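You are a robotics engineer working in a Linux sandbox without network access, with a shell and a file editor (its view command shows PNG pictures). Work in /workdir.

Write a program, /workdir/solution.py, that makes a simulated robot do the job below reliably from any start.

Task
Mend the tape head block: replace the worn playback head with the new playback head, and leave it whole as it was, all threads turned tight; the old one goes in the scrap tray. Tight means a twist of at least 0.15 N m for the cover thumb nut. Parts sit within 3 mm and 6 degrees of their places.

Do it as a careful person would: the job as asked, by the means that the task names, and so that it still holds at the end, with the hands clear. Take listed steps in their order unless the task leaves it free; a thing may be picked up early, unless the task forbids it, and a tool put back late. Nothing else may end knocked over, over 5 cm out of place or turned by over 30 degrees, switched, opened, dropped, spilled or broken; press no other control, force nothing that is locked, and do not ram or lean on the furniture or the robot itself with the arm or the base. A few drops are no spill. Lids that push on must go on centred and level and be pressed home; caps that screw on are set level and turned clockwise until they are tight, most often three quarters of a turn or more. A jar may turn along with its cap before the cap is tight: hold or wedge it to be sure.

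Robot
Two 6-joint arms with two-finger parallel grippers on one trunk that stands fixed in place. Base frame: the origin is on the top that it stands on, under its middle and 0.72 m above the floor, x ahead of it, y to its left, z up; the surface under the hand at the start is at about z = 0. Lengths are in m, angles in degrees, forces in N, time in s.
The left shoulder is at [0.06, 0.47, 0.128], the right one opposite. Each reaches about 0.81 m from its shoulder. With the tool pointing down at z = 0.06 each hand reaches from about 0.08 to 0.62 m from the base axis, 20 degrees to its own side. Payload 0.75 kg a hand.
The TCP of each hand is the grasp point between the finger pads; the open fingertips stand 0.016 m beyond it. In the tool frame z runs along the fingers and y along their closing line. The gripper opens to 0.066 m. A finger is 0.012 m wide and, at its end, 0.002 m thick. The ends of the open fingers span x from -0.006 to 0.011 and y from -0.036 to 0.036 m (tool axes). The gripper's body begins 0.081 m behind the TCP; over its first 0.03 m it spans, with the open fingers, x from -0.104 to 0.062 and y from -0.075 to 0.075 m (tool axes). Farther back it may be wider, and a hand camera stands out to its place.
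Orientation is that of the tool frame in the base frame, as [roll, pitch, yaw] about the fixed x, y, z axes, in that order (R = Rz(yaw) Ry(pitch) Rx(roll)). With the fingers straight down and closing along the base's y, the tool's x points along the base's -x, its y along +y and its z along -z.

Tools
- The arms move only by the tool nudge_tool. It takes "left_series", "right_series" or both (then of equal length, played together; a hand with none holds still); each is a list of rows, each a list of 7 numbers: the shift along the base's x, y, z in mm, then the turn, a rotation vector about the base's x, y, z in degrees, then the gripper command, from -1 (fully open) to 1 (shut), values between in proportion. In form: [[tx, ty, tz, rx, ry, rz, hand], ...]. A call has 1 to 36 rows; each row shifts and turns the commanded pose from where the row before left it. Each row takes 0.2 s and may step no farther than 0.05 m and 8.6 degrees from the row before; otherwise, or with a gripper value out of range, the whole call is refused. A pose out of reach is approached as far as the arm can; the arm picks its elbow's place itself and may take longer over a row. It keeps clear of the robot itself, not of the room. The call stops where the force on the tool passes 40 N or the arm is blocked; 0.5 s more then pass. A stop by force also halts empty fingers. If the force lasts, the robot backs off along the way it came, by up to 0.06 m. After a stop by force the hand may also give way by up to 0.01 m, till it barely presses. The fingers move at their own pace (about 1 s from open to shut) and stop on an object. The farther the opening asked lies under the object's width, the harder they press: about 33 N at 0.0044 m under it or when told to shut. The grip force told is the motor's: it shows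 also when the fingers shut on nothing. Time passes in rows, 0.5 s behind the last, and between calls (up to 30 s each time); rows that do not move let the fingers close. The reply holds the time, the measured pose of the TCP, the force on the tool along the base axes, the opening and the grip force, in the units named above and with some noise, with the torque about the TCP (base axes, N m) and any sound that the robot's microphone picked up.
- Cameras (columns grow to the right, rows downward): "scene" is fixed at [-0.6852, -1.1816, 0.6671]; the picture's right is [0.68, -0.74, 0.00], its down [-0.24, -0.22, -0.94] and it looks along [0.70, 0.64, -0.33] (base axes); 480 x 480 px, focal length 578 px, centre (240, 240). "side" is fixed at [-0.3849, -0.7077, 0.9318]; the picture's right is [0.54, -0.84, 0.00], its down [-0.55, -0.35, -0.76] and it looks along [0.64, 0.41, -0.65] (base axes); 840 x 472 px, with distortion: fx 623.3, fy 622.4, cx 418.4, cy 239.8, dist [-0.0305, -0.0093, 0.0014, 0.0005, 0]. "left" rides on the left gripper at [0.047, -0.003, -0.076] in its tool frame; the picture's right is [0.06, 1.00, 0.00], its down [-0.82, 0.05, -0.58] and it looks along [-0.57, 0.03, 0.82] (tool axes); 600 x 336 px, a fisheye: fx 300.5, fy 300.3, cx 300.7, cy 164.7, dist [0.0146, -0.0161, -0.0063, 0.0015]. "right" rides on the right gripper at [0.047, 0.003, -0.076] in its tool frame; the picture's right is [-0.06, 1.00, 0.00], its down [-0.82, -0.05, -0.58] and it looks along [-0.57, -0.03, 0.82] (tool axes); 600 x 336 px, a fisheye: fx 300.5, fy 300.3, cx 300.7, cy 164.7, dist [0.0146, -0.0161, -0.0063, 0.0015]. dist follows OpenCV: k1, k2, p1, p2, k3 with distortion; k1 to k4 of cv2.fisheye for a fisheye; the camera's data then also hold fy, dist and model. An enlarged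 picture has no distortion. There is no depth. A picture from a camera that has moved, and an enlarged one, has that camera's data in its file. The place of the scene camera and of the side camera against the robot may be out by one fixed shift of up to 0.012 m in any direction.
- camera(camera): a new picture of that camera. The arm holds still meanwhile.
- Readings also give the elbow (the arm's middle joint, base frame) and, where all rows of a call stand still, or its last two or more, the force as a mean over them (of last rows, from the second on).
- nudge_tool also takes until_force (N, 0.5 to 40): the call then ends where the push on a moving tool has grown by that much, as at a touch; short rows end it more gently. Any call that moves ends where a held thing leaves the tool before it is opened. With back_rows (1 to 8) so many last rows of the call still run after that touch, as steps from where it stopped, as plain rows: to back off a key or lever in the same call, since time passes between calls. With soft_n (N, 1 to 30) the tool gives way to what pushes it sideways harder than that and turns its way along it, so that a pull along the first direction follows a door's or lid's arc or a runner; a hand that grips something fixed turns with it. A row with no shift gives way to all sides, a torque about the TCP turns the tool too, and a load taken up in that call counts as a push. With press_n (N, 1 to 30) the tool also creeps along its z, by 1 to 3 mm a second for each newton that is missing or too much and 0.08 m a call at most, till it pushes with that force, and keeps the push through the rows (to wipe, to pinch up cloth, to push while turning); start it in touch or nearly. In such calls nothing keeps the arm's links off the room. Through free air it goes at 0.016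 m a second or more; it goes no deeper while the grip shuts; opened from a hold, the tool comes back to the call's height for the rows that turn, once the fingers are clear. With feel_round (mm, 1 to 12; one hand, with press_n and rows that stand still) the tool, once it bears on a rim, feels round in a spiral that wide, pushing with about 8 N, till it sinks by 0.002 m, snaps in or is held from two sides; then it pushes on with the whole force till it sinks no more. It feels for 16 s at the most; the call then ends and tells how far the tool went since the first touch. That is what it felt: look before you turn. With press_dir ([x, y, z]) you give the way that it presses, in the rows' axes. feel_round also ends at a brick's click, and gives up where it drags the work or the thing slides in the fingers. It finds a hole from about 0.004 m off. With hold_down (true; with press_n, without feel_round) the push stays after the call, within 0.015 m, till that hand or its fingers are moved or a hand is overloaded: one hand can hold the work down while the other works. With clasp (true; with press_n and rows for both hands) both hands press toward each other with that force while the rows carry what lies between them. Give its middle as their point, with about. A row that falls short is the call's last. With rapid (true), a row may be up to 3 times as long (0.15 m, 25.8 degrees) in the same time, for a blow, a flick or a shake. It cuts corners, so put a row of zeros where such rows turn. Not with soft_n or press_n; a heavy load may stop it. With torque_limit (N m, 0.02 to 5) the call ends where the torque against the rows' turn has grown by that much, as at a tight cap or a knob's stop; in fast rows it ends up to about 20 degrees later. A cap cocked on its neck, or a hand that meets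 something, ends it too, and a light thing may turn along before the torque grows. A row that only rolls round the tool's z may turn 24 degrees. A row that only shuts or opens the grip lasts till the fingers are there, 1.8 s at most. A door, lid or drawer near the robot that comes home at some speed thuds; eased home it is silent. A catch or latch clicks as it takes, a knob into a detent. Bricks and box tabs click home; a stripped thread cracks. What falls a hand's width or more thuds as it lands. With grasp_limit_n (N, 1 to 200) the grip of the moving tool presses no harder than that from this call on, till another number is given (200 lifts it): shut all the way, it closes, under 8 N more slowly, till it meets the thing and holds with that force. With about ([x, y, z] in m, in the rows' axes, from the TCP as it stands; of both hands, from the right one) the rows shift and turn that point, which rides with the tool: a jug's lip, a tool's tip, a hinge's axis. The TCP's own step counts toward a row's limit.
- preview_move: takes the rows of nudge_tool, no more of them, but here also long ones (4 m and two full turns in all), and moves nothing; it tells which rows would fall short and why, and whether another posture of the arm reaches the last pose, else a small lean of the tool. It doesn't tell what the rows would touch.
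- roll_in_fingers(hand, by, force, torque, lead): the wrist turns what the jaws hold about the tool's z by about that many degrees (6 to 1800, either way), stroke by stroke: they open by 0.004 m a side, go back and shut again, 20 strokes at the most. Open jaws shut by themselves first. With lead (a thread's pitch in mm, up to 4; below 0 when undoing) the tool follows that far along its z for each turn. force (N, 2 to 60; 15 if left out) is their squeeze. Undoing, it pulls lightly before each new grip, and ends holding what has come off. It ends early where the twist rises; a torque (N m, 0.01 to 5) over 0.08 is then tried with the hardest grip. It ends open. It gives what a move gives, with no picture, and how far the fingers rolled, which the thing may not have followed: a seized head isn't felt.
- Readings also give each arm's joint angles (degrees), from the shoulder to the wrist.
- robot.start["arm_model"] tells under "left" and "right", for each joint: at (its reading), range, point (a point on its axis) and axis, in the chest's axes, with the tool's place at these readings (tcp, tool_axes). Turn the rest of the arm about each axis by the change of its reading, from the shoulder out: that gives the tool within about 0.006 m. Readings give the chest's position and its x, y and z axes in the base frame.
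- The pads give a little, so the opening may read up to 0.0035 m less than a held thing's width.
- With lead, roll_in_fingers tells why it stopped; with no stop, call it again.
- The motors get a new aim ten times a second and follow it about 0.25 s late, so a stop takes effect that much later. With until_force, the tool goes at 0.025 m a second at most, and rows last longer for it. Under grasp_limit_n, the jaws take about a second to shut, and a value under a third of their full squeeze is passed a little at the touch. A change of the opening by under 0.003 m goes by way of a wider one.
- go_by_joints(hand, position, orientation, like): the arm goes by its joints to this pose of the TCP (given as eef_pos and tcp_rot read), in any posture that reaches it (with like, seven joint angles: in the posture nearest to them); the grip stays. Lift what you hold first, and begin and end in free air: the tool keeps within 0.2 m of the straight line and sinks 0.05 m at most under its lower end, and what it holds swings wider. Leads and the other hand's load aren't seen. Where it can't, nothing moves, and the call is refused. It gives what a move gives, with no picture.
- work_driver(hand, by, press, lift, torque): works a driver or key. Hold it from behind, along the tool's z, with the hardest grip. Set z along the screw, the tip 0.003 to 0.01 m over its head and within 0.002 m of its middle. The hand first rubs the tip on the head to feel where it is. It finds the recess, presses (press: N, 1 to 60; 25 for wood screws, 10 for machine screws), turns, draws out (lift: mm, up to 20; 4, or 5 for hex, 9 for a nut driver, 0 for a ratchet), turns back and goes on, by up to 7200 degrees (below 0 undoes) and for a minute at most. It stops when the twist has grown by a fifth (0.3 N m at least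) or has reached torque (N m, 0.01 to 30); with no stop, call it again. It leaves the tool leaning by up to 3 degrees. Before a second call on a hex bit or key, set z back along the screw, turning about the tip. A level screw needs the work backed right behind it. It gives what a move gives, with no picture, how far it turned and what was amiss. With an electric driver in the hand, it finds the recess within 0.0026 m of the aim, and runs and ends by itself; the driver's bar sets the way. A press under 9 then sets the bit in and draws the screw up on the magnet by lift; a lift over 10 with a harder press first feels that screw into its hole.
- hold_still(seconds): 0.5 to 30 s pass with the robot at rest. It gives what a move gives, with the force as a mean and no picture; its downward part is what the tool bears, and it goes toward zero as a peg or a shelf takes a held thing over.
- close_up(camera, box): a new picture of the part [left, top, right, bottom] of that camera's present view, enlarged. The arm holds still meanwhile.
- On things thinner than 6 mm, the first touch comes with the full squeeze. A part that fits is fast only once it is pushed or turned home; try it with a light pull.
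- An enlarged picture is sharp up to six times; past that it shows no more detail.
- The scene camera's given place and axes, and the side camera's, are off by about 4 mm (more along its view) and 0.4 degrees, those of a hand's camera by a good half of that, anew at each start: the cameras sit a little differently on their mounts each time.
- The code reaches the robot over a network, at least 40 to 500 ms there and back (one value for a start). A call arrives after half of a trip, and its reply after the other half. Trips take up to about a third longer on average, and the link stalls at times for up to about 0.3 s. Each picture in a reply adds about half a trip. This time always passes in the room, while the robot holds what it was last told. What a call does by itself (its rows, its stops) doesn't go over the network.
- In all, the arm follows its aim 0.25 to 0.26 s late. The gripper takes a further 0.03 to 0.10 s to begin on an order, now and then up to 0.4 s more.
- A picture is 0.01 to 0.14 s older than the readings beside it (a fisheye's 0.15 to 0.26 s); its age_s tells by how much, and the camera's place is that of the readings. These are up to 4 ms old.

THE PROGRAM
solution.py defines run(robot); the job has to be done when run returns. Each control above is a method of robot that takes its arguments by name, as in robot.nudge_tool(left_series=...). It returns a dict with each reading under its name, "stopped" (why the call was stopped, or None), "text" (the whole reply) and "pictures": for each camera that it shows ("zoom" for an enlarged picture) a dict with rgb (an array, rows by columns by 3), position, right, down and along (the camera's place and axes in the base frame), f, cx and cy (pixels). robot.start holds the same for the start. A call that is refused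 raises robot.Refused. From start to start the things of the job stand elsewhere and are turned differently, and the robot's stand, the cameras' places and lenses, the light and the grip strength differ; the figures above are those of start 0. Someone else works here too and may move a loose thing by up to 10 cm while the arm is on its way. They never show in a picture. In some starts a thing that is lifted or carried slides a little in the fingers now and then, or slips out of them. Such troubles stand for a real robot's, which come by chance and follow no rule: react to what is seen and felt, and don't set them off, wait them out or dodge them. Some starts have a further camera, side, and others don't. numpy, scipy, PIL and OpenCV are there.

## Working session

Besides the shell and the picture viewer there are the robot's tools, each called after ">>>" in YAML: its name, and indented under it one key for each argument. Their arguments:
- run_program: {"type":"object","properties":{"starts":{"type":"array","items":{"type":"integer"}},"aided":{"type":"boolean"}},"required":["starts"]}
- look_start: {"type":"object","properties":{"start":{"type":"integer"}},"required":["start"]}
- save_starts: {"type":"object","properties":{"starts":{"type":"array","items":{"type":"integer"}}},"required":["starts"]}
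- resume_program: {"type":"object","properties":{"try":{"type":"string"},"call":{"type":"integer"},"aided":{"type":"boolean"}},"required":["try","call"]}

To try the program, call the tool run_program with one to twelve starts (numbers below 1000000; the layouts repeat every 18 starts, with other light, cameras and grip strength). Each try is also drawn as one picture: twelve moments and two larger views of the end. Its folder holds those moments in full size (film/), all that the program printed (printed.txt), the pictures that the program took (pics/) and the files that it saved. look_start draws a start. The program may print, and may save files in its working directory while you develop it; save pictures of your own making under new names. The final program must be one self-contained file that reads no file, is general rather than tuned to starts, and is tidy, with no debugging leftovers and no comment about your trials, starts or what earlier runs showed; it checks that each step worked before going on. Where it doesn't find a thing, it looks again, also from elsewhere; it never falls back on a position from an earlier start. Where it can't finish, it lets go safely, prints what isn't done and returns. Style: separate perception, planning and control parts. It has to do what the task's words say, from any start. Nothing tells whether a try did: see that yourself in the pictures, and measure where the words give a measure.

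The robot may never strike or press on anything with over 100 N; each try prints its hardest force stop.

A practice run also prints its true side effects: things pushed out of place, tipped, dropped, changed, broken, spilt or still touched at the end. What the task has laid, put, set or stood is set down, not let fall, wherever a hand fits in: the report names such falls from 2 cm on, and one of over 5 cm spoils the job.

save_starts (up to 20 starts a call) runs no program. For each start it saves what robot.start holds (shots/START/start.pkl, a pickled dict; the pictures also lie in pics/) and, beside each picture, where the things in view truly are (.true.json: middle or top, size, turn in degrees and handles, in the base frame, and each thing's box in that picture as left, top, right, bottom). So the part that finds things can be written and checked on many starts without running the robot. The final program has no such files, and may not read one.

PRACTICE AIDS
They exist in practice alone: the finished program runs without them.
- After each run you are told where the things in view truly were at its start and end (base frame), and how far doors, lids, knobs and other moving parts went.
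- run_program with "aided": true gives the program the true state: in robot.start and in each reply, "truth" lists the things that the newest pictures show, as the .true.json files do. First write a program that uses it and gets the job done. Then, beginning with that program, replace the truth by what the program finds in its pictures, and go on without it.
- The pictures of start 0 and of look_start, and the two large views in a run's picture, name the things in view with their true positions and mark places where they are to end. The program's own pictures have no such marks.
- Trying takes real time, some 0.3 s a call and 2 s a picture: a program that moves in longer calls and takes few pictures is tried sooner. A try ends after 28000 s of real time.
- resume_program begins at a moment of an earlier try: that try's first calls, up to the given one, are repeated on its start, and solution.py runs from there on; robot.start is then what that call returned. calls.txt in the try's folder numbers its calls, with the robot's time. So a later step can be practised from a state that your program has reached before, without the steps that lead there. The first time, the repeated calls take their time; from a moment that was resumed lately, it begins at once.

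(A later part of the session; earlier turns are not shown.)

View /tmp/end047.png

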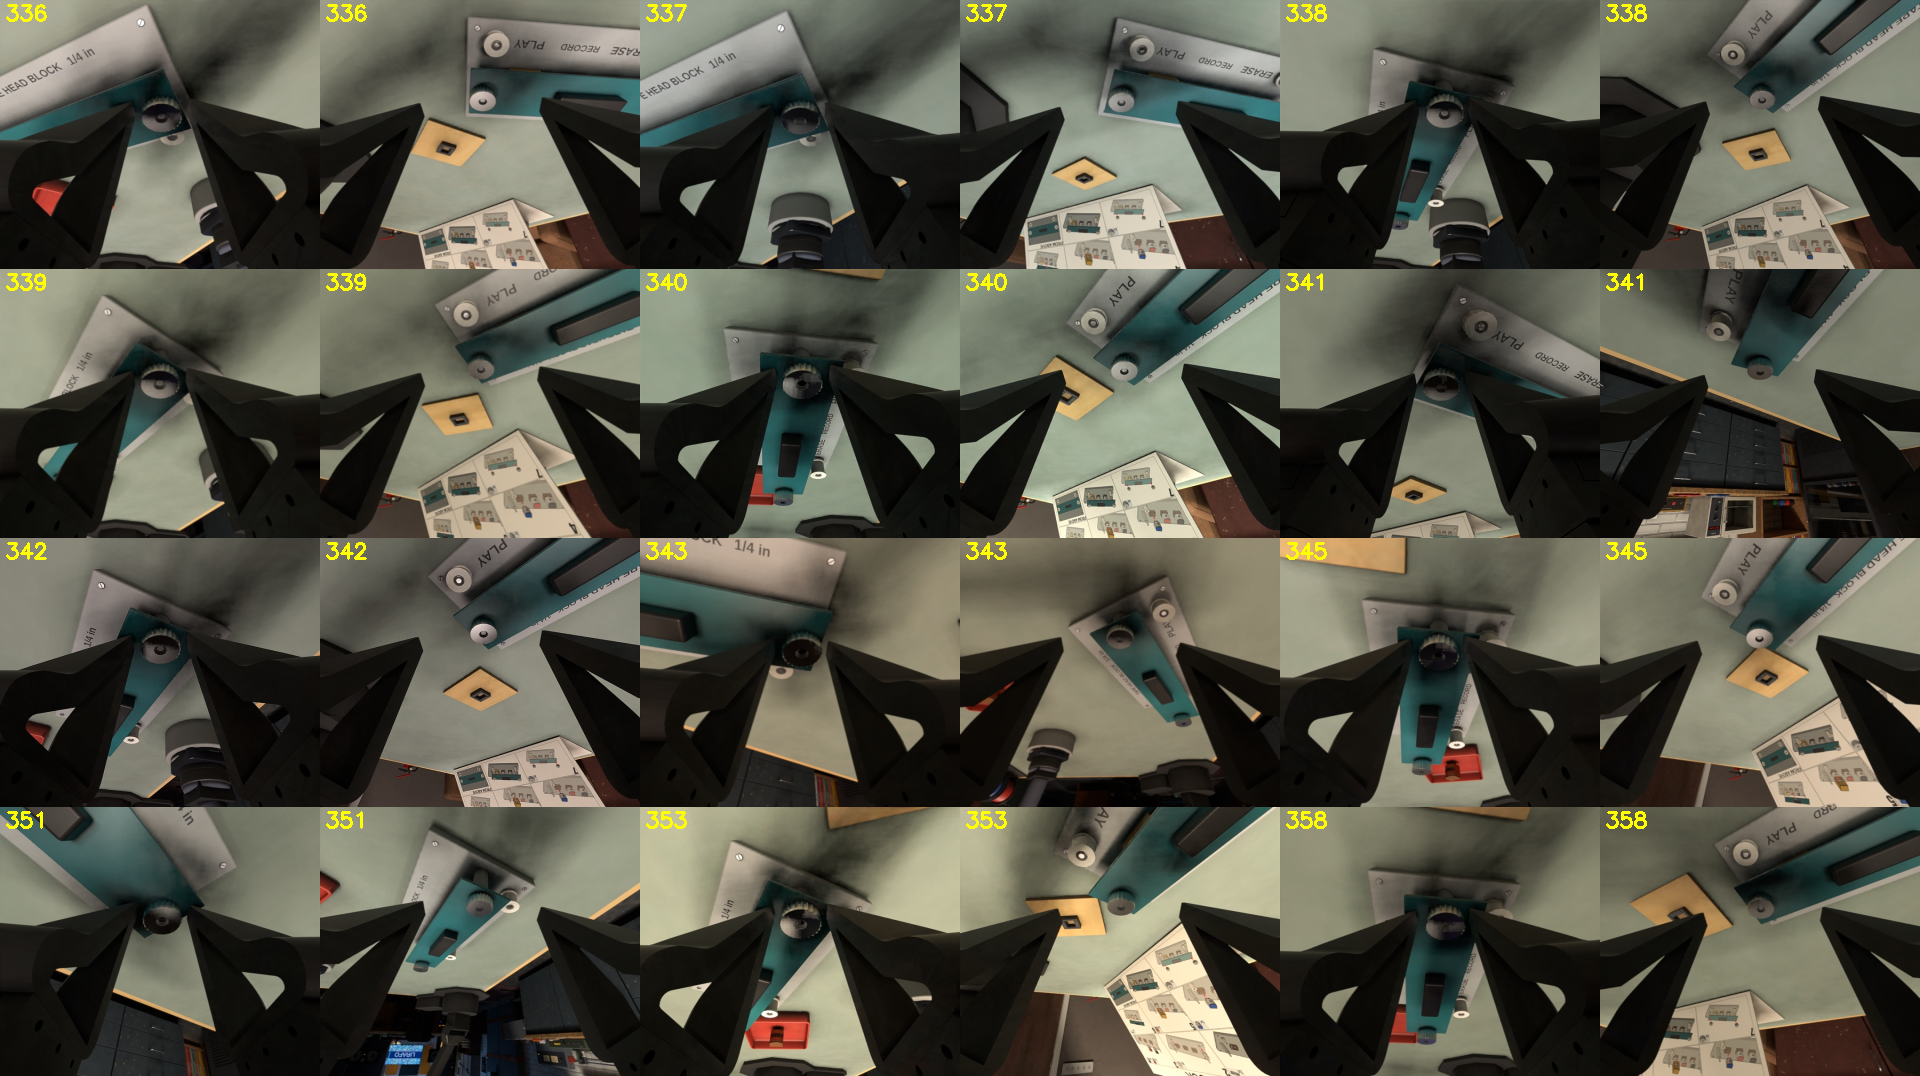

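View /tmp/m351.png

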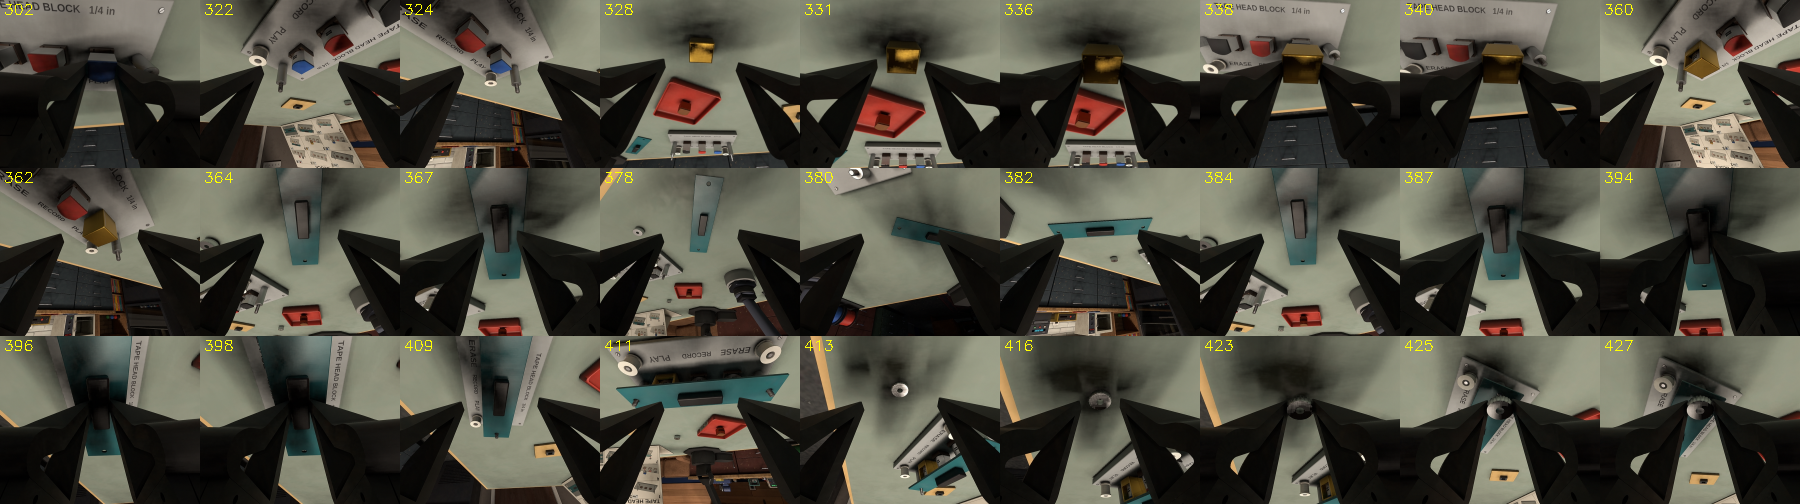

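View /tmp/scene_end.png

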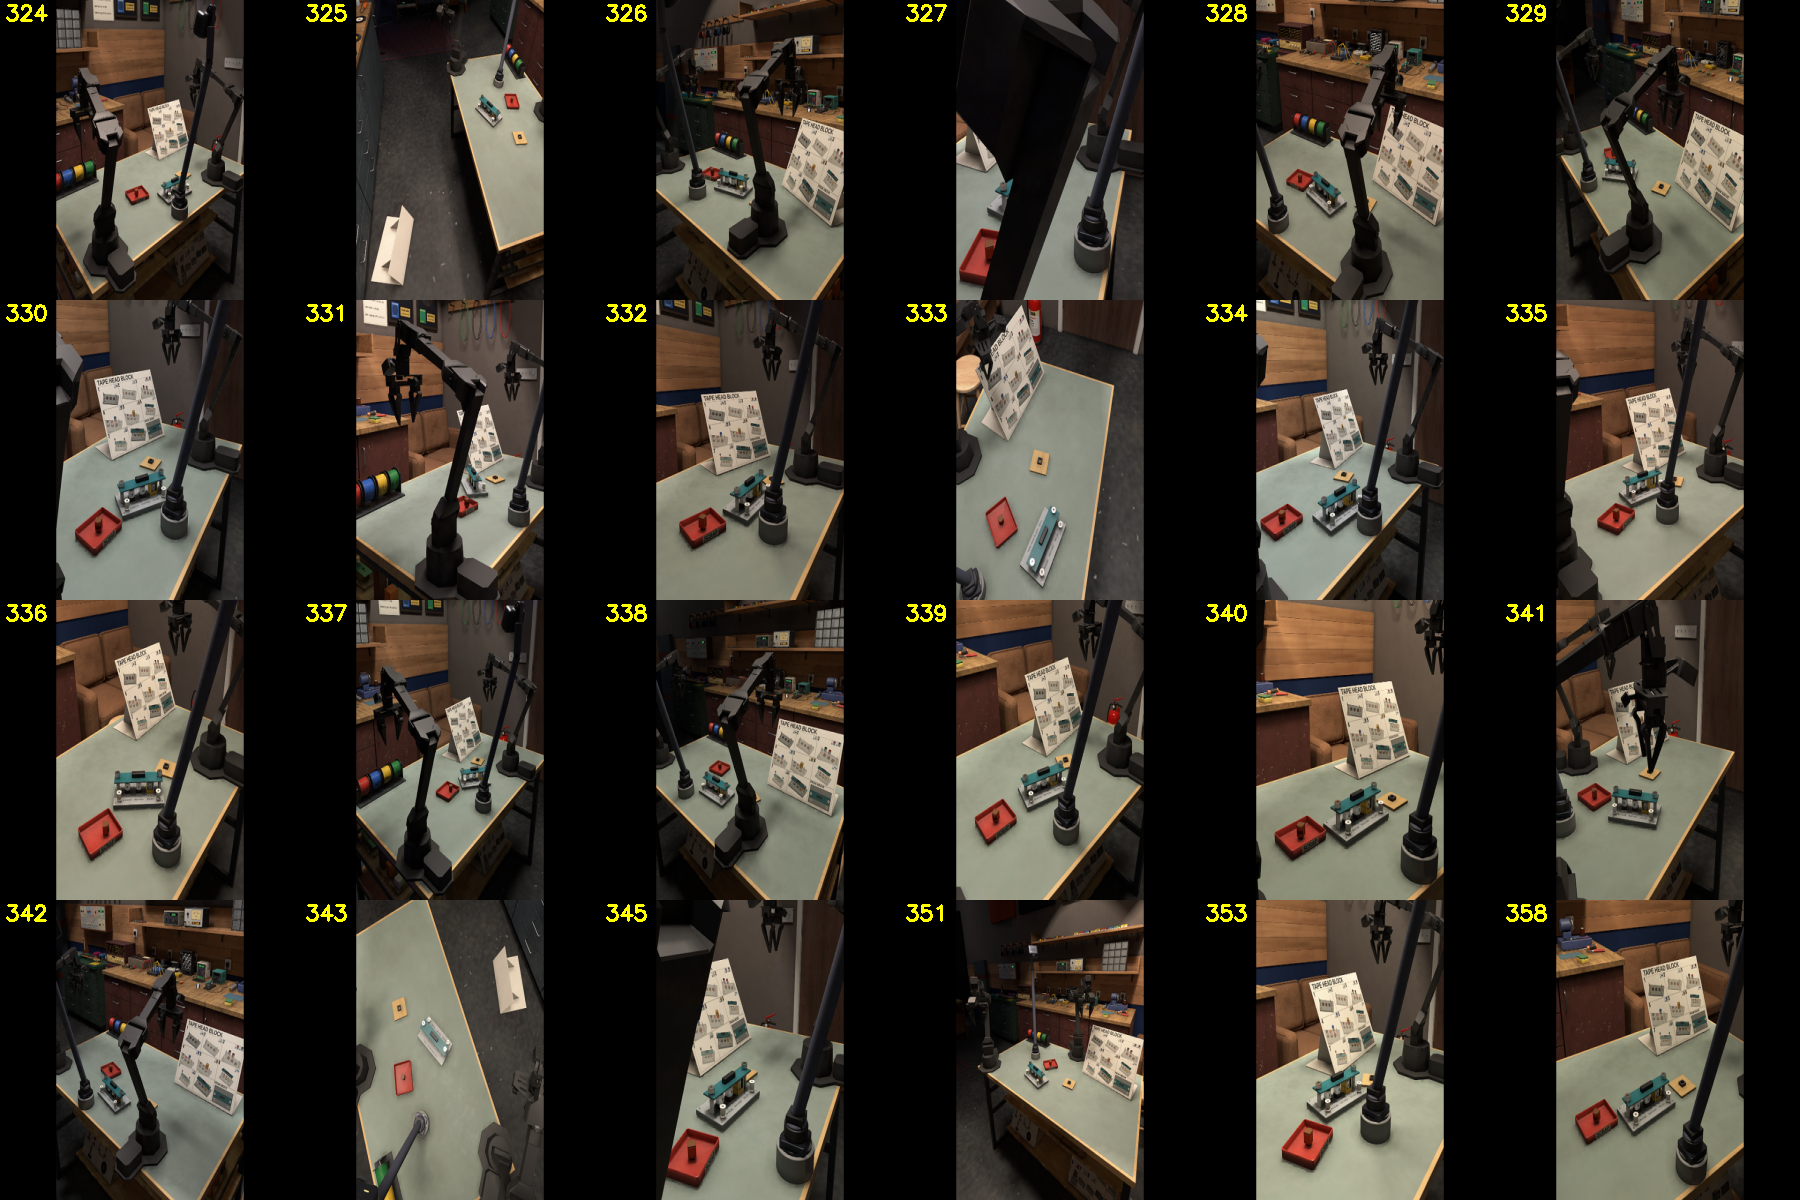

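```bash
cd /workdir && python - <<'P'
import glob,cv2,numpy as np,os
tiles=[]
for d in ('runs/046_start325','runs/047_start343'):
    f=sorted(glob.glob(d+'/film/*.png'))
    for x in (f[0],f[-1]):
        im=cv2.resize(cv2.imread(x),(440,440)); cv2.putText(im,d[-3:]+' '+os.path.basename(x)[3:-4],(5,20),0,0.7,(0,255,255),2); tiles.append(im)
cv2.imwrite('/tmp/leaf.png',np.hstack(tiles))
P
```

```text
(no output)
```

View /tmp/leaf.png

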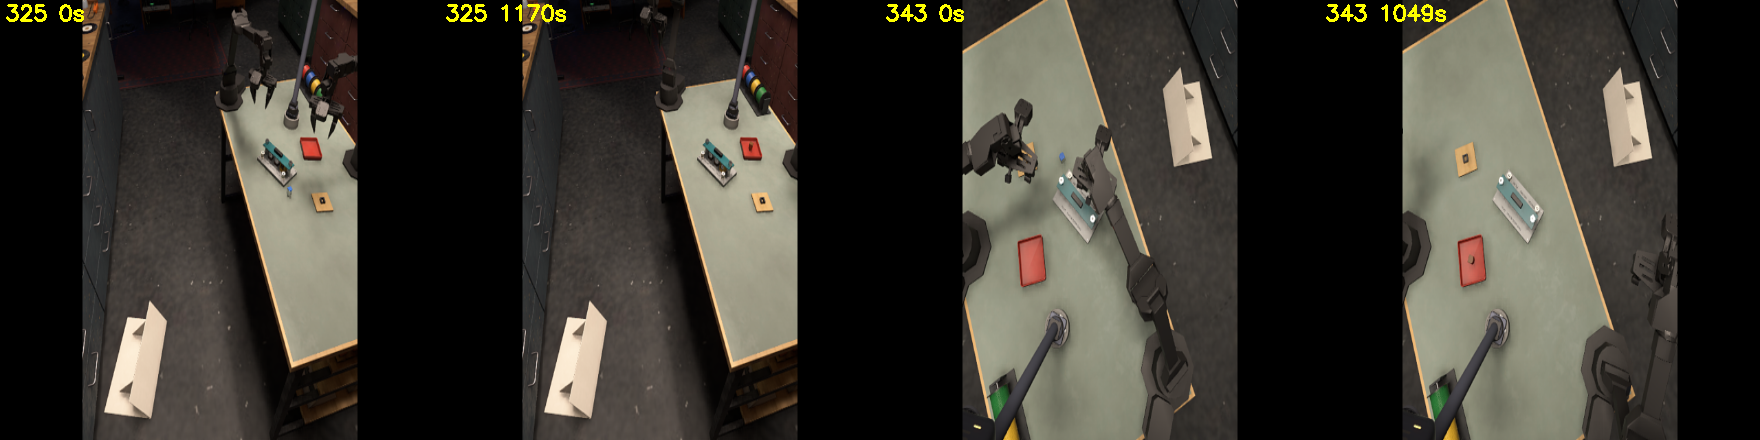

